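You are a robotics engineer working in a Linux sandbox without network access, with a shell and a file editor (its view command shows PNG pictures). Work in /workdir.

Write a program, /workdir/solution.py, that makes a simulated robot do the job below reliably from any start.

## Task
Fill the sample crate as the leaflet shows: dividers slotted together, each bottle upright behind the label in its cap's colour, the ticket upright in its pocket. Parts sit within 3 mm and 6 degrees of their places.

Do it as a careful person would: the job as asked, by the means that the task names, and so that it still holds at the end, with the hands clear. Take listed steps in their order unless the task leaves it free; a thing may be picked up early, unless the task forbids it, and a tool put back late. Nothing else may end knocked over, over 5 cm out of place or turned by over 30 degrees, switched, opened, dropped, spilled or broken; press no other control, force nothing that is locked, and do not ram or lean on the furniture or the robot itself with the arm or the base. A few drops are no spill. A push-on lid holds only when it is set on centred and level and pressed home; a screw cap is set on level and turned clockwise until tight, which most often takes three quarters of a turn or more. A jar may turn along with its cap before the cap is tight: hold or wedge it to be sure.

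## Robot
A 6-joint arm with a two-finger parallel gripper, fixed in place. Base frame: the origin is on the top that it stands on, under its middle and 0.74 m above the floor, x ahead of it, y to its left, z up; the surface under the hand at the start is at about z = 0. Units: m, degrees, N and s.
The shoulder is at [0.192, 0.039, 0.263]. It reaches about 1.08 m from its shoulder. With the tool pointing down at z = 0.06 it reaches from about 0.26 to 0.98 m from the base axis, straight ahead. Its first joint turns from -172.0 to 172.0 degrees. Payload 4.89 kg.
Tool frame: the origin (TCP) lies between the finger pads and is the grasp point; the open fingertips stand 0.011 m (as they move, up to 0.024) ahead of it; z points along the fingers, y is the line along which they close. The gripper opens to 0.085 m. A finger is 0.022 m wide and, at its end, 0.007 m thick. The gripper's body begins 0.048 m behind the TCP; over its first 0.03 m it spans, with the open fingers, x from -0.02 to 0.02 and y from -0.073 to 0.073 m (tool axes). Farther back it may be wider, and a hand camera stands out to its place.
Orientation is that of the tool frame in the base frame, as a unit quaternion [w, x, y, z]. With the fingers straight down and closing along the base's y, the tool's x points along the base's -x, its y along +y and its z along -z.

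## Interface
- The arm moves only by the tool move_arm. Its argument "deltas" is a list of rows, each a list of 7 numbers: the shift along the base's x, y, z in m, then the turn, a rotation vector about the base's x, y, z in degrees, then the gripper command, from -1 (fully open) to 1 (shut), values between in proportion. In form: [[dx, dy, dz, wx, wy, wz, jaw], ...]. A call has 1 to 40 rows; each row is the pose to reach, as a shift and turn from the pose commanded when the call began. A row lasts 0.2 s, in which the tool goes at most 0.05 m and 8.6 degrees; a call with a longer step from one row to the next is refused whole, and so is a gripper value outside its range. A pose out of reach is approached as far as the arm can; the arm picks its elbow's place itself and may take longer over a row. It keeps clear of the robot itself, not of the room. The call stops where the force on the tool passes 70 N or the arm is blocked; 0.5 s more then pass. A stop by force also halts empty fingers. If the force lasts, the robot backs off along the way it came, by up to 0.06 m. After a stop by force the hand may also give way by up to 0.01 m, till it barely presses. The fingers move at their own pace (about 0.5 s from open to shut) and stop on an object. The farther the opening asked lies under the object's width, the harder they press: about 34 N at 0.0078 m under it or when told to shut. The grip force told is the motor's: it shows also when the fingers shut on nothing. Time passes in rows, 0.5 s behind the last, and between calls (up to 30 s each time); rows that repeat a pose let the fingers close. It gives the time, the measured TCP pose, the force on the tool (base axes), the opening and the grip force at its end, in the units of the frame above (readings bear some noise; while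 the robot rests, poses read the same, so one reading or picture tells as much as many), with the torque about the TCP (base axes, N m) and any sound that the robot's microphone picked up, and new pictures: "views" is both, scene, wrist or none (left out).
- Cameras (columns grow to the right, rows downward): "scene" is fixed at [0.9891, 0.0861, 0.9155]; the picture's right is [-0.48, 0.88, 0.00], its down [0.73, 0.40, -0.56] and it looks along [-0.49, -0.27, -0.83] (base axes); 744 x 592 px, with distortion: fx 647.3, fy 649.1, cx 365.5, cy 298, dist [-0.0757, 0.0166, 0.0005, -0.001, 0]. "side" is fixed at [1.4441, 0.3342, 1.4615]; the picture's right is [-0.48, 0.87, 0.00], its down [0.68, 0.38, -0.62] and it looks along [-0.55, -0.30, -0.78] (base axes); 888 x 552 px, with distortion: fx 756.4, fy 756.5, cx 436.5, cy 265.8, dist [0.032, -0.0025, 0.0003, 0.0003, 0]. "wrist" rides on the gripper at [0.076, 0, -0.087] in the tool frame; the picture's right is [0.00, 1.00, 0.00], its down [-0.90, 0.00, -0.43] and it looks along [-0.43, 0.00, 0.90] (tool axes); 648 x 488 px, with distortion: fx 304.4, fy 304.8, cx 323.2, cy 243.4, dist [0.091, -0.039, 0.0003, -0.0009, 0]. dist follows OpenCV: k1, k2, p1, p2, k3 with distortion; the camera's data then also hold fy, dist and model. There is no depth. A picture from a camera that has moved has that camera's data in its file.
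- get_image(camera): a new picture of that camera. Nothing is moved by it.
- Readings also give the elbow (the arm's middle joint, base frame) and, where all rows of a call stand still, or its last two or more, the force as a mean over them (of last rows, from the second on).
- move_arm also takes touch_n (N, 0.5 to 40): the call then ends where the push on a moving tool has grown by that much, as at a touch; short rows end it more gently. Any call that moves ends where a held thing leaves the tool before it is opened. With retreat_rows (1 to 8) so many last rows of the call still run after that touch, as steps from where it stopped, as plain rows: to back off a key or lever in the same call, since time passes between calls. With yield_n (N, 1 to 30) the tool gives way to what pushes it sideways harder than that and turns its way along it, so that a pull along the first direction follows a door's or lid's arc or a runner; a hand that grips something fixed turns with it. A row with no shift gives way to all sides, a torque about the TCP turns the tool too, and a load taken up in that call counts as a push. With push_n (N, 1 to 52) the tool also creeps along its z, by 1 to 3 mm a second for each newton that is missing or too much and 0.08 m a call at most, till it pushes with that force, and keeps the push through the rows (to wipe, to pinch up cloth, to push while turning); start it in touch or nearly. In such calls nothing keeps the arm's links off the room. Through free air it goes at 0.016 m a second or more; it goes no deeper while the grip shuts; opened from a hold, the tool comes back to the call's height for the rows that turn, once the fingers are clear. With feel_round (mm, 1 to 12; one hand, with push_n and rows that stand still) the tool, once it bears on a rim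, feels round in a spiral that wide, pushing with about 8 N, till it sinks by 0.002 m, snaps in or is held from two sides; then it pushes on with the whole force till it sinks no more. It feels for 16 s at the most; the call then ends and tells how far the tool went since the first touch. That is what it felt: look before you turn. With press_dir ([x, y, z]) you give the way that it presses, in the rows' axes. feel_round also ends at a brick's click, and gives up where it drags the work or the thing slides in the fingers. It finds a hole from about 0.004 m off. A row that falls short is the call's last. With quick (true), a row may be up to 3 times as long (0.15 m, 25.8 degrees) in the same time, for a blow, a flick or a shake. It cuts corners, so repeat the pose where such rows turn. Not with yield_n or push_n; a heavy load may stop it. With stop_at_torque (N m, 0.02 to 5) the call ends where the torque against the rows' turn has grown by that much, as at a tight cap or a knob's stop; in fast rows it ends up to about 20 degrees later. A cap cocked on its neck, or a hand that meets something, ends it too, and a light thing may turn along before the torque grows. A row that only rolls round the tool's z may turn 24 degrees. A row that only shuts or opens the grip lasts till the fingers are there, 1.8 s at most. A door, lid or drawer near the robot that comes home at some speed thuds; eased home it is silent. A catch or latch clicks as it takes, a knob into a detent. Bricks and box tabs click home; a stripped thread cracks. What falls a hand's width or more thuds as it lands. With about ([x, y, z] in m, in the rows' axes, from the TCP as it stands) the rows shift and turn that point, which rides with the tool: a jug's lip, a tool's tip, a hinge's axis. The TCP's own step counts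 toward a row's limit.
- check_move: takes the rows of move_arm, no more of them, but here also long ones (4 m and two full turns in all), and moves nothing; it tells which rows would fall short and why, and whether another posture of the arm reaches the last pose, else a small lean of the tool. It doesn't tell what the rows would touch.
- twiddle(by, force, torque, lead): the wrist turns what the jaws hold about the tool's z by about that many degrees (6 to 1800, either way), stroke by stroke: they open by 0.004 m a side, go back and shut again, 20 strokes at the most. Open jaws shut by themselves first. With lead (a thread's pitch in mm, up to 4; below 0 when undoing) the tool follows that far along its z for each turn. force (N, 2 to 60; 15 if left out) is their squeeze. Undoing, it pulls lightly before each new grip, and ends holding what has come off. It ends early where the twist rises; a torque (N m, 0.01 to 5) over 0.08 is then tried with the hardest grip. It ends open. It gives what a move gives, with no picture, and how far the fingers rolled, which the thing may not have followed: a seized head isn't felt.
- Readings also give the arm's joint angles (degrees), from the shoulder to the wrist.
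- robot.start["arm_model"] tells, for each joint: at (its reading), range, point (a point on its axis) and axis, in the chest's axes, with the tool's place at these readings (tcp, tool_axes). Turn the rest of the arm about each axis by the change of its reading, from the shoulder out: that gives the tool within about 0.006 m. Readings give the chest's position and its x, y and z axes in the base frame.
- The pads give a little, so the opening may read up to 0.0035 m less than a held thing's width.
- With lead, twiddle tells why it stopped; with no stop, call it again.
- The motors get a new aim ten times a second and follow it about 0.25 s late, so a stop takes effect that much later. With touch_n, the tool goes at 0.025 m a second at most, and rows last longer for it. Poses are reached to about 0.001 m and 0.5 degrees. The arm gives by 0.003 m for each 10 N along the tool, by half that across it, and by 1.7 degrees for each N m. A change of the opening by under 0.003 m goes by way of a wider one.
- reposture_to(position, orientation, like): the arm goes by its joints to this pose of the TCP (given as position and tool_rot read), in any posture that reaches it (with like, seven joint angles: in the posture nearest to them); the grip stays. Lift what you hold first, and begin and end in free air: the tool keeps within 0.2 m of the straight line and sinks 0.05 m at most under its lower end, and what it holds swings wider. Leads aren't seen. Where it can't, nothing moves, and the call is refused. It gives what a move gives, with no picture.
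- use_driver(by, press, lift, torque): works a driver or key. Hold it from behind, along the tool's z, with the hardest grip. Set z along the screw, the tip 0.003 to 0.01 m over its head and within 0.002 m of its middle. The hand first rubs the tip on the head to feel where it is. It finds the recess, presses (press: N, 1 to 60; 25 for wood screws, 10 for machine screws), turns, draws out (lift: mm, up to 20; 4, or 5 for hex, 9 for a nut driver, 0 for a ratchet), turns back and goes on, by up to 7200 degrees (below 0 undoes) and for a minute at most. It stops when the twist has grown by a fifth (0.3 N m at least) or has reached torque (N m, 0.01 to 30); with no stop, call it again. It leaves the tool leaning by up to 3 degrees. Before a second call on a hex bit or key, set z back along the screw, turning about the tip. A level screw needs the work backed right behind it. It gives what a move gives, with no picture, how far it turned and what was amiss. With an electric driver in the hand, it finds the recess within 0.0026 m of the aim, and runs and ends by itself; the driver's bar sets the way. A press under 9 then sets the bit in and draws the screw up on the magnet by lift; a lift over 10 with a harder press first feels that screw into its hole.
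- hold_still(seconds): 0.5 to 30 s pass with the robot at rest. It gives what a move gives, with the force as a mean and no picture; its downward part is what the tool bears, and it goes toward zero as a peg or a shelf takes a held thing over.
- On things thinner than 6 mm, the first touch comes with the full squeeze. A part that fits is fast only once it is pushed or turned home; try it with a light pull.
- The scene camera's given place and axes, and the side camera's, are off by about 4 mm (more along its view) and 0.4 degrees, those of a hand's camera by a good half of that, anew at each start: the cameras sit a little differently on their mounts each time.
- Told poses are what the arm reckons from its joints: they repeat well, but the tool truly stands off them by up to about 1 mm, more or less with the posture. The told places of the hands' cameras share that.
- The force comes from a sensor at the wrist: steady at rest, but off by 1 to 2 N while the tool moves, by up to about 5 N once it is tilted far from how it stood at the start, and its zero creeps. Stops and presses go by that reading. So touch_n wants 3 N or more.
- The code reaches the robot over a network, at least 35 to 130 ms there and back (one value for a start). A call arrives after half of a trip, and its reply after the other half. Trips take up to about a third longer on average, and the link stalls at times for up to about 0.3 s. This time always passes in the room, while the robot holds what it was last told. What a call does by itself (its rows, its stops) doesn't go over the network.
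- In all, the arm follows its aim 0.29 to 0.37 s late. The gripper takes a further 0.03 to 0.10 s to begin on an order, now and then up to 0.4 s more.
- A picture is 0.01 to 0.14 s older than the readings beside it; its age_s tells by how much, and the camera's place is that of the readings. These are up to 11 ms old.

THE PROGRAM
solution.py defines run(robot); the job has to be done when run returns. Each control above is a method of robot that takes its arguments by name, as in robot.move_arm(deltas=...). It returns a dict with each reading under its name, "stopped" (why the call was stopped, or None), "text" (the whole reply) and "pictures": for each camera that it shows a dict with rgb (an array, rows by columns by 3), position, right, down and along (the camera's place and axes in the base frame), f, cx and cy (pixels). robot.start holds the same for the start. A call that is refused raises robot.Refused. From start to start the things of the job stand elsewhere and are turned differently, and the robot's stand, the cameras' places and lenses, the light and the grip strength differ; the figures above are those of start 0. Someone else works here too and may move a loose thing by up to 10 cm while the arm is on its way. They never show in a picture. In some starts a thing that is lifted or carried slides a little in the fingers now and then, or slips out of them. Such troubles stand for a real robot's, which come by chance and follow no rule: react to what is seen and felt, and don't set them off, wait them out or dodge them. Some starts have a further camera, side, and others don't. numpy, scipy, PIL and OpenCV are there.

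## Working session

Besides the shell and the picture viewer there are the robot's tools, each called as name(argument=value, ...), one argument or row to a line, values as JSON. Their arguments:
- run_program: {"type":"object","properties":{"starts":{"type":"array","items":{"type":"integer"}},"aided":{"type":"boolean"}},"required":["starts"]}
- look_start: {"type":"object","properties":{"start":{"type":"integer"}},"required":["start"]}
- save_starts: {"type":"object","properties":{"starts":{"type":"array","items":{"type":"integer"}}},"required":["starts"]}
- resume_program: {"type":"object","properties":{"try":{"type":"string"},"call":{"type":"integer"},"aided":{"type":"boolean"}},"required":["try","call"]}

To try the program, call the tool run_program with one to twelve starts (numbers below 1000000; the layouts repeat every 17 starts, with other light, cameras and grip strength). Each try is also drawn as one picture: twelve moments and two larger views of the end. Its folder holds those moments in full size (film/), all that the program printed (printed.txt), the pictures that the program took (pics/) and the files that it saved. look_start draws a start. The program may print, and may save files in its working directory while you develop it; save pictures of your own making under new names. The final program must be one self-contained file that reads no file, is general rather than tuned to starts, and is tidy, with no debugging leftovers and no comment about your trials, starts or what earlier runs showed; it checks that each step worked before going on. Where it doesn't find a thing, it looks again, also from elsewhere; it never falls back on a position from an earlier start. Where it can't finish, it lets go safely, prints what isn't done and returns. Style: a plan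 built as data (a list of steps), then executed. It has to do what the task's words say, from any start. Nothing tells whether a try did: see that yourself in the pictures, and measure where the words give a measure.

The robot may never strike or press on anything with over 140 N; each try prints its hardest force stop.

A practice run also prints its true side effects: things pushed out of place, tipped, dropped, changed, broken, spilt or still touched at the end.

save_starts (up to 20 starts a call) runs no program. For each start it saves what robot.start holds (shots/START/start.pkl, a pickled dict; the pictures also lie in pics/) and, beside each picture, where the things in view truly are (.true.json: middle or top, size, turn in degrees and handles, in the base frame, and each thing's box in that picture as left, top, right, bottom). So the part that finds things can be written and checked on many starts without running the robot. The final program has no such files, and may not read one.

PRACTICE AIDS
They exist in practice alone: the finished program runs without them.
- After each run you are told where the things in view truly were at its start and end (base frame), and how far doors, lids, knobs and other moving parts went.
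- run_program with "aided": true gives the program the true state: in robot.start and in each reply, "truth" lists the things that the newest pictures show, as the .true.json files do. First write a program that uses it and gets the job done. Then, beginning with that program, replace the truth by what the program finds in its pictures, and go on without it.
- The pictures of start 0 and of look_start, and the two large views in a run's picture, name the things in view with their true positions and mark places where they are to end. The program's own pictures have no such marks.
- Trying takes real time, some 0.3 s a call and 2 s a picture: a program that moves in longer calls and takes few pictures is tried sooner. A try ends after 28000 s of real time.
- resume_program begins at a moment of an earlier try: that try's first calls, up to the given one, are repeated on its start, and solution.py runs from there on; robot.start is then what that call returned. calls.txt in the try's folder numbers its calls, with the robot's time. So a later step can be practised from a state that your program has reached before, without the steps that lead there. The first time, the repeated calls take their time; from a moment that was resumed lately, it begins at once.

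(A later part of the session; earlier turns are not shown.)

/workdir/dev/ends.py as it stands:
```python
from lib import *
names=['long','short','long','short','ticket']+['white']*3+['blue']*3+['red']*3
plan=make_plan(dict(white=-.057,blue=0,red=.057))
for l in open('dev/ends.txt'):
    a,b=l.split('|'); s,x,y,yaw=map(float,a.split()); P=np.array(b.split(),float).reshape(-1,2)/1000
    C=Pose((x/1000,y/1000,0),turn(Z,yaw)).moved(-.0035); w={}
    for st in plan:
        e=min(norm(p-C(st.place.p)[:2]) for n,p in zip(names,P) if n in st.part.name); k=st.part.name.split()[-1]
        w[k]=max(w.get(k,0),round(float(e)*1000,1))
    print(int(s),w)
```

run_program(
  starts=[400,402,404,406,407,408,409,411,413,414,415,416],
)

```text
start 400: the program ran to its end; ended at 483 s after 304 calls; force stops 0; side effects: none; picture: runs/038_start400/film.png
truly, at the start (base frame, m): long divider middle [0.325, -0.29, 0.036], turned -90.0 degrees; short divider middle [0.245, -0.29, 0.036], turned -90.0 degrees; long divider middle [0.365, -0.29, 0.036], turned -90.0 degrees; short divider middle [0.285, -0.29, 0.037], turned -90.0 degrees; lot ticket middle [0.206, -0.29, 0.04], turned -90.0 degrees; white-capped bottle middle [0.274, -0.825, 0.044], turned 70.0 degrees; white-capped bottle middle [0.118, -0.725, 0.044], turned -61.0 degrees; white-capped bottle middle [0.446, -0.904, 0.044], turned -117.0 degrees; blue-capped bottle middle [0.147, -0.896, 0.044], turned -1.0 degrees; blue-capped bottle middle [0.362, -0.721, 0.044], turned 144.0 degrees; blue-capped bottle middle [0.176, -0.825, 0.044], turned -77.0 degrees; red-capped bottle middle [0.25, -0.714, 0.044], turned 47.0 degrees; red-capped bottle middle [0.369, -0.807, 0.044], turned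 -164.0 degrees; red-capped bottle middle [0.281, -0.919, 0.044], turned 114.0 degrees; sample crate middle [0.275, -0.553, 0.028], turned -90.0 degrees; leaflet middle [0.548, -0.607, 0.133], turned -93.0 degrees
truly, at the end (base frame, m): long divider middle [0.301, -0.549, 0.036], turned -90.0 degrees; short divider middle [0.274, -0.578, 0.036], turned 0.0 degrees; long divider middle [0.248, -0.549, 0.036], turned -90.0 degrees; short divider middle [0.275, -0.521, 0.036], turned 0.0 degrees; lot ticket middle [0.275, -0.64, 0.053], turned 0.0 degrees; white-capped bottle middle [0.274, -0.492, 0.049], turned 23.0 degrees; white-capped bottle middle [0.327, -0.493, 0.049], turned -93.0 degrees; white-capped bottle middle [0.222, -0.493, 0.049], turned -114.0 degrees; blue-capped bottle middle [0.221, -0.55, 0.049], turned -18.0 degrees; blue-capped bottle middle [0.328, -0.55, 0.049], turned 97.0 degrees; blue-capped bottle middle [0.275, -0.55, 0.049], turned -125.0 degrees; red-capped bottle middle [0.327, -0.606, 0.049], turned 0.0 degrees; red-capped bottle middle [0.275, -0.606, 0.049], turned 149.0 degrees; red-capped bottle middle [0.221, -0.607, 0.049], turned 110.0 degrees; sample crate middle [0.274, -0.553, 0.028], turned -90.0 degrees; leaflet middle [0.548, -0.607, 0.133], turned -93.0 degrees

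start 402: the program ran to its end; ended at 471 s after 288 calls; force stops 0; side effects: none; picture: runs/038_start402/film.png
truly, at the start (base frame, m): long divider middle [0.86, -0.325, 0.036], turned -180.0 degrees; short divider middle [0.86, -0.245, 0.036], turned -180.0 degrees; long divider middle [0.86, -0.365, 0.036], turned -180.0 degrees; short divider middle [0.86, -0.285, 0.037], turned 180.0 degrees; lot ticket middle [0.86, -0.206, 0.04], turned -180.0 degrees; white-capped bottle middle [0.325, -0.274, 0.044], turned -20.0 degrees; white-capped bottle middle [0.512, -0.132, 0.044], turned 170.0 degrees; white-capped bottle middle [0.273, -0.459, 0.044], turned 109.0 degrees; blue-capped bottle middle [0.279, -0.102, 0.044], turned -73.0 degrees; blue-capped bottle middle [0.4, -0.35, 0.044], turned 60.0 degrees; blue-capped bottle middle [0.364, -0.183, 0.044], turned -104.0 degrees; red-capped bottle middle [0.407, -0.264, 0.044], turned -37.0 degrees; red-capped bottle middle [0.31, -0.385, 0.044], turned 90.0 degrees; red-capped bottle middle [0.253, -0.204, 0.044], turned -9.0 degrees; leaflet middle [0.57, -0.51, 0.133], turned 176.0 degrees; sample crate middle [0.597, -0.275, 0.028], turned -180.0 degrees
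truly, at the end (base frame, m): long divider middle [0.6, -0.302, 0.036], turned -180.0 degrees; short divider middle [0.571, -0.276, 0.036], turned 90.0 degrees; long divider middle [0.6, -0.249, 0.036], turned 180.0 degrees; short divider middle [0.628, -0.276, 0.036], turned 90.0 degrees; lot ticket middle [0.511, -0.276, 0.053], turned 90.0 degrees; white-capped bottle middle [0.658, -0.276, 0.049], turned 56.0 degrees; white-capped bottle middle [0.657, -0.328, 0.049], turned -158.0 degrees; white-capped bottle middle [0.657, -0.222, 0.049], turned -160.0 degrees; blue-capped bottle middle [0.6, -0.223, 0.049], turned -86.0 degrees; blue-capped bottle middle [0.6, -0.33, 0.049], turned 122.0 degrees; blue-capped bottle middle [0.599, -0.276, 0.049], turned -41.0 degrees; red-capped bottle middle [0.543, -0.329, 0.049], turned 25.0 degrees; red-capped bottle middle [0.543, -0.276, 0.049], turned 167.0 degrees; red-capped bottle middle [0.543, -0.224, 0.049], turned 69.0 degrees; sample crate middle [0.596, -0.276, 0.028], turned 180.0 degrees; leaflet middle [0.57, -0.51, 0.133], turned 176.0 degrees

start 404: the program ran to its end; ended at 486 s after 288 calls; force stops 0; side effects: none; picture: runs/038_start404/film.png
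truly, at the start (base frame, m): long divider middle [0.325, -0.29, 0.036], turned -90.0 degrees; short divider middle [0.245, -0.29, 0.036], turned -90.0 degrees; long divider middle [0.365, -0.29, 0.036], turned -90.0 degrees; short divider middle [0.285, -0.29, 0.037], turned -90.0 degrees; lot ticket middle [0.206, -0.29, 0.04], turned -90.0 degrees; white-capped bottle middle [0.277, -0.826, 0.044], turned 69.0 degrees; white-capped bottle middle [0.148, -0.727, 0.044], turned 27.0 degrees; white-capped bottle middle [0.393, -0.94, 0.044], turned -149.0 degrees; blue-capped bottle middle [0.113, -0.838, 0.044], turned 24.0 degrees; blue-capped bottle middle [0.362, -0.745, 0.044], turned 153.0 degrees; blue-capped bottle middle [0.058, -0.721, 0.044], turned -80.0 degrees; red-capped bottle middle [0.282, -0.715, 0.044], turned 8.0 degrees; red-capped bottle middle [0.354, -0.837, 0.044], turned -162.0 degrees; red-capped bottle middle [0.216, -0.949, 0.044], turned 81.0 degrees; leaflet middle [0.521, -0.596, 0.133], turned -93.0 degrees
truly, at the end (base frame, m): long divider middle [0.301, -0.55, 0.036], turned -90.0 degrees; short divider middle [0.275, -0.578, 0.036], turned 0.0 degrees; long divider middle [0.248, -0.55, 0.036], turned -90.0 degrees; short divider middle [0.275, -0.521, 0.036], turned 0.0 degrees; lot ticket middle [0.274, -0.64, 0.053], turned 0.0 degrees; white-capped bottle middle [0.275, -0.493, 0.049], turned 22.0 degrees; white-capped bottle middle [0.328, -0.492, 0.049], turned -5.0 degrees; white-capped bottle middle [0.22, -0.492, 0.049], turned -122.0 degrees; blue-capped bottle middle [0.222, -0.55, 0.049], turned -8.0 degrees; blue-capped bottle middle [0.328, -0.55, 0.049], turned 106.0 degrees; blue-capped bottle middle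 [0.276, -0.55, 0.049], turned -112.0 degrees; red-capped bottle middle [0.327, -0.607, 0.049], turned -39.0 degrees; red-capped bottle middle [0.274, -0.607, 0.049], turned 150.0 degrees; red-capped bottle middle [0.221, -0.606, 0.049], turned 109.0 degrees; sample crate middle [0.274, -0.553, 0.028], turned -90.0 degrees; leaflet middle [0.521, -0.596, 0.133], turned -93.0 degrees

start 406: the program ran to its end; ended at 463 s after 258 calls; force stops 0; side effects: none; picture: runs/038_start406/film.png
truly, at the start (base frame, m): long divider middle [0.86, -0.275, 0.036], turned -180.0 degrees; short divider middle [0.86, -0.195, 0.036], turned -180.0 degrees; long divider middle [0.86, -0.315, 0.036], turned -180.0 degrees; short divider middle [0.86, -0.235, 0.037], turned 180.0 degrees; lot ticket middle [0.86, -0.156, 0.04], turned -180.0 degrees; white-capped bottle middle [0.325, -0.224, 0.044], turned -20.0 degrees; white-capped bottle middle [0.48, -0.044, 0.044], turned -150.0 degrees; white-capped bottle middle [0.225, -0.388, 0.044], turned 120.0 degrees; blue-capped bottle middle [0.341, -0.053, 0.044], turned -94.0 degrees; blue-capped bottle middle [0.449, -0.317, 0.044], turned 63.0 degrees; blue-capped bottle middle [0.305, -0.141, 0.044], turned -157.0 degrees; red-capped bottle middle [0.392, -0.133, 0.044], turned -24.0 degrees; red-capped bottle middle [0.339, -0.329, 0.044], turned 88.0 degrees; red-capped bottle middle [0.201, -0.288, 0.044], turned 60.0 degrees
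truly, at the end (base frame, m): long divider middle [0.6, -0.251, 0.036], turned 180.0 degrees; short divider middle [0.571, -0.225, 0.036], turned 90.0 degrees; long divider middle [0.6, -0.198, 0.036], turned 180.0 degrees; short divider middle [0.628, -0.224, 0.036], turned 90.0 degrees; lot ticket middle [0.509, -0.224, 0.053], turned 90.0 degrees; white-capped bottle middle [0.658, -0.225, 0.049], turned 57.0 degrees; white-capped bottle middle [0.657, -0.277, 0.049], turned -118.0 degrees; white-capped bottle middle [0.658, -0.171, 0.049], turned -148.0 degrees; blue-capped bottle middle [0.6, -0.172, 0.049], turned -47.0 degrees; blue-capped bottle middle [0.601, -0.277, 0.049], turned 126.0 degrees; blue-capped bottle middle [0.6, -0.225, 0.049], turned -95.0 degrees; red-capped bottle middle [0.544, -0.277, 0.049], turned 22.0 degrees; red-capped bottle middle [0.543, -0.224, 0.049], turned 165.0 degrees; red-capped bottle middle [0.543, -0.172, 0.049], turned 152.0 degrees; sample crate middle [0.596, -0.224, 0.028], turned -180.0 degrees; leaflet middle [0.492, -0.492, 0.133], turned -176.0 degrees

start 407: the program ran to its end; ended at 487 s after 303 calls; force stops 0; side effects: none; picture: runs/038_start407/film.png
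truly, at the start (base frame, m): long divider middle [0.435, 0.025, 0.036], turned -45.0 degrees; short divider middle [0.378, -0.032, 0.036], turned -45.0 degrees; long divider middle [0.463, 0.053, 0.036], turned -45.0 degrees; short divider middle [0.406, -0.004, 0.037], turned -45.0 degrees; lot ticket middle [0.351, -0.059, 0.04], turned -45.0 degrees; white-capped bottle middle [0.777, -0.39, 0.044], turned 115.0 degrees; white-capped bottle middle [0.556, -0.421, 0.044], turned -53.0 degrees; white-capped bottle middle [0.952, -0.325, 0.044], turned -96.0 degrees; blue-capped bottle middle [0.716, -0.572, 0.044], turned 28.0 degrees; blue-capped bottle middle [0.773, -0.265, 0.044], turned -145.0 degrees; blue-capped bottle middle [0.683, -0.462, 0.044], turned 1.0 degrees; red-capped bottle middle [0.697, -0.327, 0.044], turned 53.0 degrees; red-capped bottle middle [0.823, -0.331, 0.044], turned -142.0 degrees; red-capped bottle middle [0.886, -0.389, 0.044], turned 151.0 degrees; leaflet middle [0.725, 0.034, 0.133], turned -41.0 degrees; sample crate middle [0.586, -0.197, 0.028], turned -45.0 degrees
truly, at the end (base frame, m): long divider middle [0.601, -0.176, 0.036], turned -45.0 degrees; short divider middle [0.602, -0.215, 0.036], turned 45.0 degrees; long divider middle [0.564, -0.214, 0.036], turned -45.0 degrees; short divider middle [0.563, -0.175, 0.036], turned 45.0 degrees; lot ticket middle [0.647, -0.258, 0.053], turned 45.0 degrees; white-capped bottle middle [0.542, -0.154, 0.049], turned 63.0 degrees; white-capped bottle middle [0.58, -0.117, 0.049], turned -83.0 degrees; white-capped bottle middle [0.505, -0.191, 0.049], turned -99.0 degrees; blue-capped bottle middle [0.545, -0.232, 0.049], turned -4.0 degrees; blue-capped bottle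 middle [0.62, -0.157, 0.049], turned -130.0 degrees; blue-capped bottle middle [0.583, -0.194, 0.049], turned -31.0 degrees; red-capped bottle middle [0.661, -0.196, 0.049], turned 6.0 degrees; red-capped bottle middle [0.623, -0.234, 0.049], turned 171.0 degrees; red-capped bottle middle [0.586, -0.272, 0.049], turned 149.0 degrees; sample crate middle [0.585, -0.197, 0.028], turned -45.0 degrees; leaflet middle [0.725, 0.034, 0.133], turned -41.0 degrees

start 408: the program ran to its end; ended at 447 s after 286 calls; force stops 0; side effects: none; picture: runs/038_start408/film.png
truly, at the start (base frame, m): long divider middle [0.81, -0.325, 0.036], turned -180.0 degrees; short divider middle [0.81, -0.245, 0.036], turned -180.0 degrees; long divider middle [0.81, -0.365, 0.036], turned -180.0 degrees; short divider middle [0.81, -0.285, 0.037], turned 180.0 degrees; lot ticket middle [0.81, -0.206, 0.04], turned -180.0 degrees; white-capped bottle middle [0.275, -0.274, 0.044], turned -20.0 degrees; white-capped bottle middle [0.473, -0.077, 0.044], turned 149.0 degrees; white-capped bottle middle [0.224, -0.451, 0.044], turned 104.0 degrees; blue-capped bottle middle [0.335, -0.107, 0.044], turned -100.0 degrees; blue-capped bottle middle [0.392, -0.364, 0.044], turned 64.0 degrees; blue-capped bottle middle [0.26, -0.186, 0.044], turned -129.0 degrees; red-capped bottle middle [0.374, -0.243, 0.044], turned -88.0 degrees; red-capped bottle middle [0.317, -0.403, 0.044], turned 88.0 degrees; red-capped bottle middle [0.175, -0.255, 0.044], turned -7.0 degrees; leaflet middle [0.615, -0.546, 0.133], turned -178.0 degrees; sample crate middle [0.547, -0.275, 0.028], turned -180.0 degrees
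truly, at the end (base frame, m): long divider middle [0.549, -0.301, 0.036], turned -180.0 degrees; short divider middle [0.521, -0.275, 0.036], turned 90.0 degrees; long divider middle [0.549, -0.248, 0.036], turned 180.0 degrees; short divider middle [0.578, -0.275, 0.036], turned 90.0 degrees; lot ticket middle [0.46, -0.275, 0.053], turned 90.0 degrees; white-capped bottle middle [0.605, -0.275, 0.049], turned 57.0 degrees; white-capped bottle middle [0.605, -0.328, 0.049], turned -179.0 degrees; white-capped bottle middle [0.605, -0.222, 0.049], turned -163.0 degrees; blue-capped bottle middle [0.547, -0.275, 0.049], turned -32.0 degrees; blue-capped bottle middle [0.549, -0.329, 0.049], turned 126.0 degrees; blue-capped bottle middle [0.55, -0.222, 0.049], turned -68.0 degrees; red-capped bottle middle [0.491, -0.327, 0.049], turned -26.0 degrees; red-capped bottle middle [0.491, -0.275, 0.049], turned 165.0 degrees; red-capped bottle middle [0.491, -0.221, 0.049], turned 70.0 degrees; sample crate middle [0.546, -0.274, 0.028], turned 180.0 degrees; leaflet middle [0.615, -0.546, 0.133], turned -178.0 degrees

start 409: the program ran to its end; ended at 468 s after 288 calls; force stops 0; side effects: none; picture: runs/038_start409/film.png
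truly, at the start (base frame, m): long divider middle [0.325, -0.29, 0.036], turned -90.0 degrees; short divider middle [0.245, -0.29, 0.036], turned -90.0 degrees; long divider middle [0.365, -0.29, 0.036], turned -90.0 degrees; short divider middle [0.285, -0.29, 0.037], turned -90.0 degrees; lot ticket middle [0.206, -0.29, 0.04], turned -90.0 degrees; white-capped bottle middle [0.274, -0.825, 0.044], turned 70.0 degrees; white-capped bottle middle [0.167, -0.739, 0.044], turned -73.0 degrees; white-capped bottle middle [0.406, -0.924, 0.044], turned -142.0 degrees; blue-capped bottle middle [0.076, -0.797, 0.044], turned -6.0 degrees; blue-capped bottle middle [0.353, -0.726, 0.044], turned 148.0 degrees; blue-capped bottle middle [0.154, -0.845, 0.044], turned -57.0 degrees; red-capped bottle middle [0.25, -0.721, 0.044], turned 43.0 degrees; red-capped bottle middle [0.351, -0.815, 0.044], turned -167.0 degrees; red-capped bottle middle [0.26, -0.915, 0.044], turned 125.0 degrees; sample crate middle [0.275, -0.553, 0.028], turned -90.0 degrees; leaflet middle [0.505, -0.64, 0.133], turned -88.0 degrees
truly, at the end (base frame, m): long divider middle [0.301, -0.549, 0.036], turned -90.0 degrees; short divider middle [0.274, -0.578, 0.036], turned 0.0 degrees; long divider middle [0.248, -0.549, 0.036], turned -90.0 degrees; short divider middle [0.274, -0.521, 0.036], turned 0.0 degrees; lot ticket middle [0.273, -0.638, 0.053], turned 0.0 degrees; white-capped bottle middle [0.274, -0.492, 0.049], turned 22.0 degrees; white-capped bottle middle [0.327, -0.492, 0.049], turned -106.0 degrees; white-capped bottle middle [0.221, -0.492, 0.049], turned -143.0 degrees; blue-capped bottle middle [0.274, -0.55, 0.049], turned -38.0 degrees; blue-capped bottle middle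 [0.328, -0.55, 0.049], turned 101.0 degrees; blue-capped bottle middle [0.221, -0.549, 0.049], turned -89.0 degrees; red-capped bottle middle [0.327, -0.607, 0.049], turned -4.0 degrees; red-capped bottle middle [0.274, -0.607, 0.049], turned 146.0 degrees; red-capped bottle middle [0.221, -0.606, 0.049], turned 125.0 degrees; sample crate middle [0.274, -0.553, 0.028], turned -90.0 degrees; leaflet middle [0.505, -0.64, 0.133], turned -88.0 degrees

start 411: the program ran to its end; ended at 470 s after 289 calls; force stops 0; side effects: none; picture: runs/038_start411/film.png
truly, at the start (base frame, m): long divider middle [0.802, 0.414, 0.036], turned -135.0 degrees; short divider middle [0.746, 0.47, 0.036], turned -135.0 degrees; long divider middle [0.831, 0.386, 0.036], turned -135.0 degrees; short divider middle [0.774, 0.442, 0.037], turned -135.0 degrees; lot ticket middle [0.719, 0.498, 0.04], turned -135.0 degrees; white-capped bottle middle [0.388, 0.071, 0.044], turned 25.0 degrees; white-capped bottle middle [0.352, 0.314, 0.044], turned -145.0 degrees; white-capped bottle middle [0.421, -0.086, 0.044], turned -38.0 degrees; blue-capped bottle middle [0.261, 0.161, 0.044], turned -49.0 degrees; blue-capped bottle middle [0.502, 0.062, 0.044], turned 79.0 degrees; blue-capped bottle middle [0.4, 0.21, 0.044], turned -57.0 degrees; red-capped bottle middle [0.463, 0.168, 0.044], turned -17.0 degrees; red-capped bottle middle [0.528, -0.035, 0.044], turned 177.0 degrees; red-capped bottle middle [0.326, 0.006, 0.044], turned 48.0 degrees
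truly, at the end (base frame, m): long divider middle [0.603, 0.246, 0.036], turned -135.0 degrees; short divider middle [0.564, 0.245, 0.036], turned 135.0 degrees; long divider middle [0.565, 0.284, 0.036], turned -135.0 degrees; short divider middle [0.605, 0.286, 0.036], turned 135.0 degrees; lot ticket middle [0.521, 0.202, 0.053], turned 135.0 degrees; white-capped bottle middle [0.625, 0.306, 0.049], turned 102.0 degrees; white-capped bottle middle [0.662, 0.268, 0.049], turned -113.0 degrees; white-capped bottle middle [0.588, 0.343, 0.049], turned 53.0 degrees; blue-capped bottle middle [0.547, 0.303, 0.049], turned -47.0 degrees; blue-capped bottle middle [0.585, 0.266, 0.049], turned 140.0 degrees; blue-capped bottle middle [0.623, 0.228, 0.049], turned -9.0 degrees; red-capped bottle middle [0.582, 0.188, 0.049], turned 45.0 degrees; red-capped bottle middle [0.545, 0.225, 0.049], turned -106.0 degrees; red-capped bottle middle [0.507, 0.262, 0.049], turned 96.0 degrees; sample crate middle [0.581, 0.263, 0.028], turned -135.0 degrees; leaflet middle [0.833, 0.161, 0.133], turned -136.0 degrees

start 413: the program ran to its end; ended at 501 s after 290 calls; force stops 0; side effects: none; picture: runs/038_start413/film.png
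truly, at the start (base frame, m): long divider middle [0.86, -0.275, 0.036], turned -180.0 degrees; short divider middle [0.86, -0.195, 0.036], turned -180.0 degrees; long divider middle [0.86, -0.315, 0.036], turned -180.0 degrees; short divider middle [0.86, -0.235, 0.037], turned 180.0 degrees; lot ticket middle [0.86, -0.156, 0.04], turned -180.0 degrees; white-capped bottle middle [0.325, -0.224, 0.044], turned -20.0 degrees; white-capped bottle middle [0.51, -0.013, 0.044], turned 145.0 degrees; white-capped bottle middle [0.225, -0.389, 0.044], turned 120.0 degrees; blue-capped bottle middle [0.322, -0.034, 0.044], turned -81.0 degrees; blue-capped bottle middle [0.434, -0.301, 0.044], turned 62.0 degrees; blue-capped bottle middle [0.411, -0.096, 0.044], turned -129.0 degrees; red-capped bottle middle [0.412, -0.181, 0.044], turned -67.0 degrees; red-capped bottle middle [0.271, -0.311, 0.044], turned 80.0 degrees; red-capped bottle middle [0.308, -0.118, 0.044], turned 34.0 degrees; leaflet middle [0.516, -0.48, 0.133], turned 174.0 degrees; sample crate middle [0.597, -0.225, 0.028], turned -180.0 degrees
truly, at the end (base frame, m): long divider middle [0.599, -0.251, 0.036], turned 180.0 degrees; short divider middle [0.571, -0.224, 0.036], turned 90.0 degrees; long divider middle [0.599, -0.197, 0.036], turned -180.0 degrees; short divider middle [0.628, -0.224, 0.036], turned 90.0 degrees; lot ticket middle [0.509, -0.224, 0.053], turned 90.0 degrees; white-capped bottle middle [0.656, -0.225, 0.049], turned 57.0 degrees; white-capped bottle middle [0.657, -0.278, 0.049], turned 177.0 degrees; white-capped bottle middle [0.656, -0.172, 0.049], turned -133.0 degrees; blue-capped bottle middle [0.599, -0.172, 0.049], turned -64.0 degrees; blue-capped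 bottle middle [0.599, -0.278, 0.049], turned 125.0 degrees; blue-capped bottle middle [0.599, -0.224, 0.049], turned -82.0 degrees; red-capped bottle middle [0.542, -0.277, 0.049], turned -5.0 degrees; red-capped bottle middle [0.542, -0.172, 0.049], turned 168.0 degrees; red-capped bottle middle [0.542, -0.224, 0.049], turned 81.0 degrees; sample crate middle [0.596, -0.224, 0.028], turned -180.0 degrees; leaflet middle [0.516, -0.48, 0.133], turned 174.0 degrees

start 414: the program ran to its end; ended at 501 s after 302 calls; force stops 0; side effects: none; picture: runs/038_start414/film.png
truly, at the start (base frame, m): long divider middle [0.81, -0.325, 0.036], turned -180.0 degrees; short divider middle [0.81, -0.245, 0.036], turned -180.0 degrees; long divider middle [0.81, -0.365, 0.036], turned -180.0 degrees; short divider middle [0.81, -0.285, 0.037], turned 180.0 degrees; lot ticket middle [0.81, -0.206, 0.04], turned -180.0 degrees; white-capped bottle middle [0.275, -0.274, 0.044], turned -20.0 degrees; white-capped bottle middle [0.376, -0.198, 0.044], turned 177.0 degrees; white-capped bottle middle [0.158, -0.422, 0.044], turned -94.0 degrees; blue-capped bottle middle [0.196, -0.17, 0.044], turned -106.0 degrees; blue-capped bottle middle [0.404, -0.348, 0.044], turned 86.0 degrees; blue-capped bottle middle [0.288, -0.145, 0.044], turned -131.0 degrees; red-capped bottle middle [0.37, -0.274, 0.044], turned -43.0 degrees; red-capped bottle middle [0.289, -0.356, 0.044], turned 76.0 degrees; red-capped bottle middle [0.189, -0.331, 0.044], turned -178.0 degrees; sample crate middle [0.547, -0.275, 0.028], turned -180.0 degrees
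truly, at the end (base frame, m): long divider middle [0.549, -0.301, 0.036], turned 180.0 degrees; short divider middle [0.52, -0.275, 0.036], turned 90.0 degrees; long divider middle [0.549, -0.248, 0.036], turned 180.0 degrees; short divider middle [0.578, -0.275, 0.036], turned 90.0 degrees; lot ticket middle [0.459, -0.276, 0.053], turned 90.0 degrees; white-capped bottle middle [0.605, -0.274, 0.049], turned 57.0 degrees; white-capped bottle middle [0.605, -0.328, 0.049], turned -121.0 degrees; white-capped bottle middle [0.606, -0.223, 0.049], turned -2.0 degrees; blue-capped bottle middle [0.548, -0.221, 0.049], turned -28.0 degrees; blue-capped bottle middle [0.549, -0.328, 0.049], turned -167.0 degrees; blue-capped bottle middle [0.549, -0.275, 0.049], turned -84.0 degrees; red-capped bottle middle [0.492, -0.328, 0.049], turned 20.0 degrees; red-capped bottle middle [0.491, -0.275, 0.049], turned 153.0 degrees; red-capped bottle middle [0.49, -0.222, 0.049], turned -86.0 degrees; sample crate middle [0.546, -0.274, 0.028], turned -180.0 degrees; leaflet middle [0.549, -0.528, 0.133], turned 174.0 degrees

start 415: the program ran to its end; ended at 517 s after 299 calls; force stops 0; side effects: none; picture: runs/038_start415/film.png
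truly, at the start (base frame, m): long divider middle [0.81, -0.325, 0.036], turned 180.0 degrees; short divider middle [0.81, -0.245, 0.036], turned 180.0 degrees; long divider middle [0.81, -0.365, 0.036], turned 180.0 degrees; short divider middle [0.81, -0.285, 0.037], turned 180.0 degrees; lot ticket middle [0.81, -0.206, 0.04], turned 180.0 degrees; white-capped bottle middle [0.275, -0.274, 0.044], turned -20.0 degrees; white-capped bottle middle [0.48, -0.084, 0.044], turned 178.0 degrees; white-capped bottle middle [0.268, -0.447, 0.044], turned 152.0 degrees; blue-capped bottle middle [0.269, -0.106, 0.044], turned -120.0 degrees; blue-capped bottle middle [0.349, -0.355, 0.044], turned -87.0 degrees; blue-capped bottle middle [0.385, -0.178, 0.044], turned -102.0 degrees; red-capped bottle middle [0.357, -0.253, 0.044], turned -68.0 degrees; red-capped bottle middle [0.25, -0.368, 0.044], turned 95.0 degrees; red-capped bottle middle [0.208, -0.194, 0.044], turned 13.0 degrees; sample crate middle [0.547, -0.275, 0.028], turned 180.0 degrees; leaflet middle [0.582, -0.524, 0.133], turned 172.0 degrees
truly, at the end (base frame, m): long divider middle [0.55, -0.302, 0.036], turned -180.0 degrees; short divider middle [0.522, -0.275, 0.036], turned 90.0 degrees; long divider middle [0.55, -0.248, 0.036], turned 180.0 degrees; short divider middle [0.578, -0.275, 0.036], turned 90.0 degrees; lot ticket middle [0.458, -0.276, 0.053], turned 90.0 degrees; white-capped bottle middle [0.608, -0.275, 0.049], turned 57.0 degrees; white-capped bottle middle [0.608, -0.328, 0.049], turned -80.0 degrees; white-capped bottle middle [0.606, -0.222, 0.049], turned -130.0 degrees; blue-capped bottle middle [0.55, -0.222, 0.049], turned -133.0 degrees; blue-capped bottle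 middle [0.55, -0.276, 0.049], turned -10.0 degrees; blue-capped bottle middle [0.55, -0.329, 0.049], turned -55.0 degrees; red-capped bottle middle [0.494, -0.329, 0.049], turned -6.0 degrees; red-capped bottle middle [0.493, -0.276, 0.049], turned 172.0 degrees; red-capped bottle middle [0.493, -0.222, 0.049], turned 30.0 degrees; sample crate middle [0.546, -0.274, 0.028], turned -180.0 degrees; leaflet middle [0.582, -0.524, 0.133], turned 172.0 degrees

start 416: the program ran to its end; ended at 457 s after 273 calls; force stops 0; side effects: none; picture: runs/038_start416/film.png
truly, at the start (base frame, m): long divider middle [0.435, 0.024, 0.036], turned -45.0 degrees; short divider middle [0.378, -0.032, 0.036], turned -45.0 degrees; long divider middle [0.463, 0.053, 0.036], turned -45.0 degrees; short divider middle [0.406, -0.004, 0.037], turned -45.0 degrees; lot ticket middle [0.351, -0.059, 0.04], turned -45.0 degrees; white-capped bottle middle [0.777, -0.39, 0.044], turned 115.0 degrees; white-capped bottle middle [0.575, -0.407, 0.044], turned -31.0 degrees; white-capped bottle middle [0.87, -0.264, 0.044], turned -64.0 degrees; blue-capped bottle middle [0.727, -0.571, 0.044], turned 22.0 degrees; blue-capped bottle middle [0.766, -0.249, 0.044], turned -154.0 degrees; blue-capped bottle middle [0.735, -0.471, 0.044], turned -40.0 degrees; red-capped bottle middle [0.651, -0.357, 0.044], turned 63.0 degrees; red-capped bottle middle [0.837, -0.337, 0.044], turned -125.0 degrees; red-capped bottle middle [0.84, -0.442, 0.044], turned 172.0 degrees; sample crate middle [0.586, -0.197, 0.028], turned -45.0 degrees
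truly, at the end (base frame, m): long divider middle [0.601, -0.175, 0.036], turned -45.0 degrees; short divider middle [0.603, -0.214, 0.036], turned 45.0 degrees; long divider middle [0.563, -0.212, 0.036], turned -45.0 degrees; short divider middle [0.562, -0.174, 0.036], turned 45.0 degrees; lot ticket middle [0.647, -0.258, 0.053], turned 45.0 degrees; white-capped bottle middle [0.542, -0.153, 0.049], turned 68.0 degrees; white-capped bottle middle [0.579, -0.115, 0.049], turned -64.0 degrees; white-capped bottle middle [0.505, -0.191, 0.049], turned -111.0 degrees; blue-capped bottle middle [0.546, -0.231, 0.049], turned -10.0 degrees; blue-capped bottle middle [0.62, -0.156, 0.049], turned 159.0 degrees; blue-capped bottle middle [0.582, -0.194, 0.049], turned -72.0 degrees; red-capped bottle middle [0.66, -0.196, 0.049], turned 31.0 degrees; red-capped bottle middle [0.622, -0.234, 0.049], turned -172.0 degrees; red-capped bottle middle [0.585, -0.271, 0.049], turned 140.0 degrees; sample crate middle [0.584, -0.197, 0.028], turned -45.0 degrees; leaflet middle [0.715, 0.026, 0.133], turned -48.0 degrees
```

```bash
cd /workdir && cat >> dev/ends.txt <<'E'
400 274 -553 -90 | 301 -549 274 -578 248 -549 275 -521 275 -640 274 -492 327 -493 222 -493 221 -550 328 -550 275 -550 327 -606 275 -606 221 -607
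402 596 -276 180 | 600 -302 571 -276 600 -249 628 -276 511 -276 658 -276 657 -328 657 -222 600 -223 600 -330 599 -276 543 -329 543 -276 543 -224
404 274 -553 -90 | 301 -550 275 -578 248 -550 275 -521 274 -640 275 -493 328 -492 220 -492 222 -550 328 -550 276 -550 327 -607 274 -607 221 -606
406 596 -224 180 | 600 -251 571 -225 600 -198 628 -224 509 -224 658 -225 657 -277 658 -171 600 -172 601 -277 600 -225 544 -277 543 -224 543 -172
407 585 -197 -45 | 601 -176 602 -215 564 -214 563 -175 647 -258 542 -154 580 -117 505 -191 545 -232 620 -157 583 -194 661 -196 623 -234 586 -272
408 546 -274 180 | 549 -301 521 -275 549 -248 578 -275 460 -275 605 -275 605 -328 605 -222 547 -275 549 -329 550 -222 491 -327 491 -275 491 -221
409 274 -553 -90 | 301 -549 274 -578 248 -549 274 -521 273 -638 274 -492 327 -492 221 -492 274 -550 328 -550 221 -549 327 -607 274 -607 221 -606
411 581 263 -135 | 603 246 564 245 565 284 605 286 521 202 625 306 662 268 588 343 547 303 585 266 623 228 582 188 545 225 507 262
413 596 -224 180 | 599 -251 571 -224 599 -197 628 -224 509 -224 656 -225 657 -278 656 -172 599 -172 599 -278 599 -224 542 -277 542 -172 542 -224
414 546 -274 180 | 549 -301 520 -275 549 -248 578 -275 459 -276 605 -274 605 -328 606 -223 548 -221 549 -328 549 -275 492 -328 491 -275 490 -222
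415 546 -274 180 | 550 -302 522 -275 550 -248 578 -275 458 -276 608 -275 608 -328 606 -222 550 -222 550 -276 550 -329 494 -329 493 -276 493 -222
416 584 -197 -45 | 601 -175 603 -214 563 -212 562 -174 647 -258 542 -153 579 -115 505 -191 546 -231 620 -156 582 -194 660 -196 622 -234 585 -271
E
python dev/ends.py | tail -12; cat runs/038_*/printed.txt | wc -c; md5sum solution.py; grep -nE "open\(|truth|pickle|sleep" solution.py; cp solution.py dev/solution_final.py
```

```text
400 {'divider': 1.0, 'bottle': 1.1, 'ticket': 1.0}
402 {'divider': 0.7, 'bottle': 1.5, 'ticket': 1.8}
404 {'divider': 1.0, 'bottle': 2.1, 'ticket': 0.2}
406 {'divider': 1.0, 'bottle': 1.8, 'ticket': 0.2}
407 {'divider': 0.9, 'bottle': 1.5, 'ticket': 0.7}
408 {'divider': 1.0, 'bottle': 2.7, 'ticket': 1.3}
409 {'divider': 0.7, 'bottle': 1.1, 'ticket': 2.1}
411 {'divider': 1.4, 'bottle': 2.0, 'ticket': 1.4}
413 {'divider': 0.7, 'bottle': 1.1, 'ticket': 0.2}
414 {'divider': 1.4, 'bottle': 2.7, 'ticket': 2.0}
415 {'divider': 1.6, 'bottle': 2.5, 'ticket': 2.3}
416 {'divider': 1.5, 'bottle': 2.2, 'ticket': 1.7}
0
9a6288c2255ca556e4d98f513192d34f  solution.py
```

View /workdir/runs/038_start411/film.png

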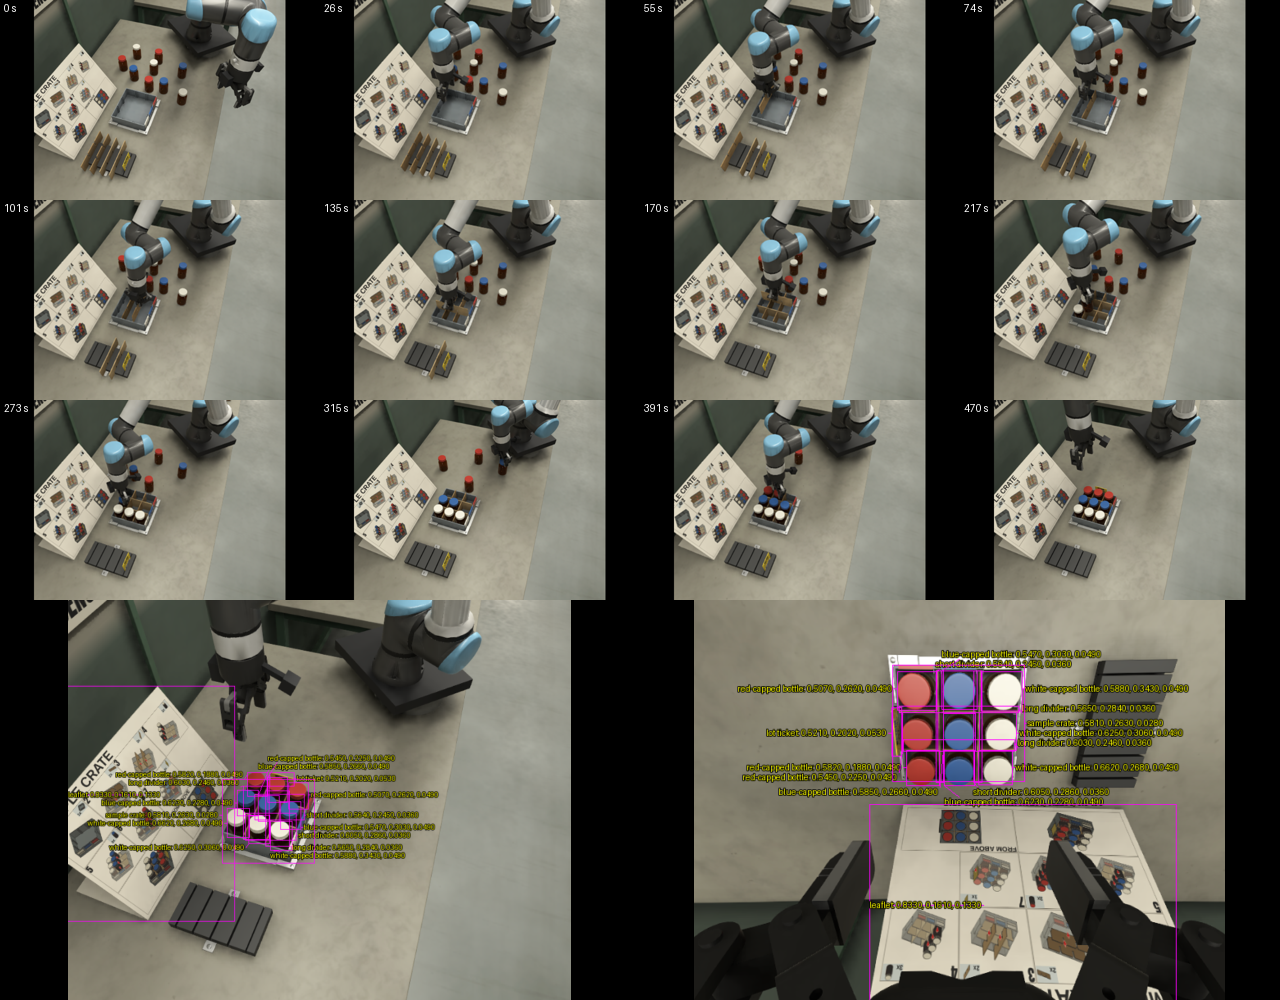

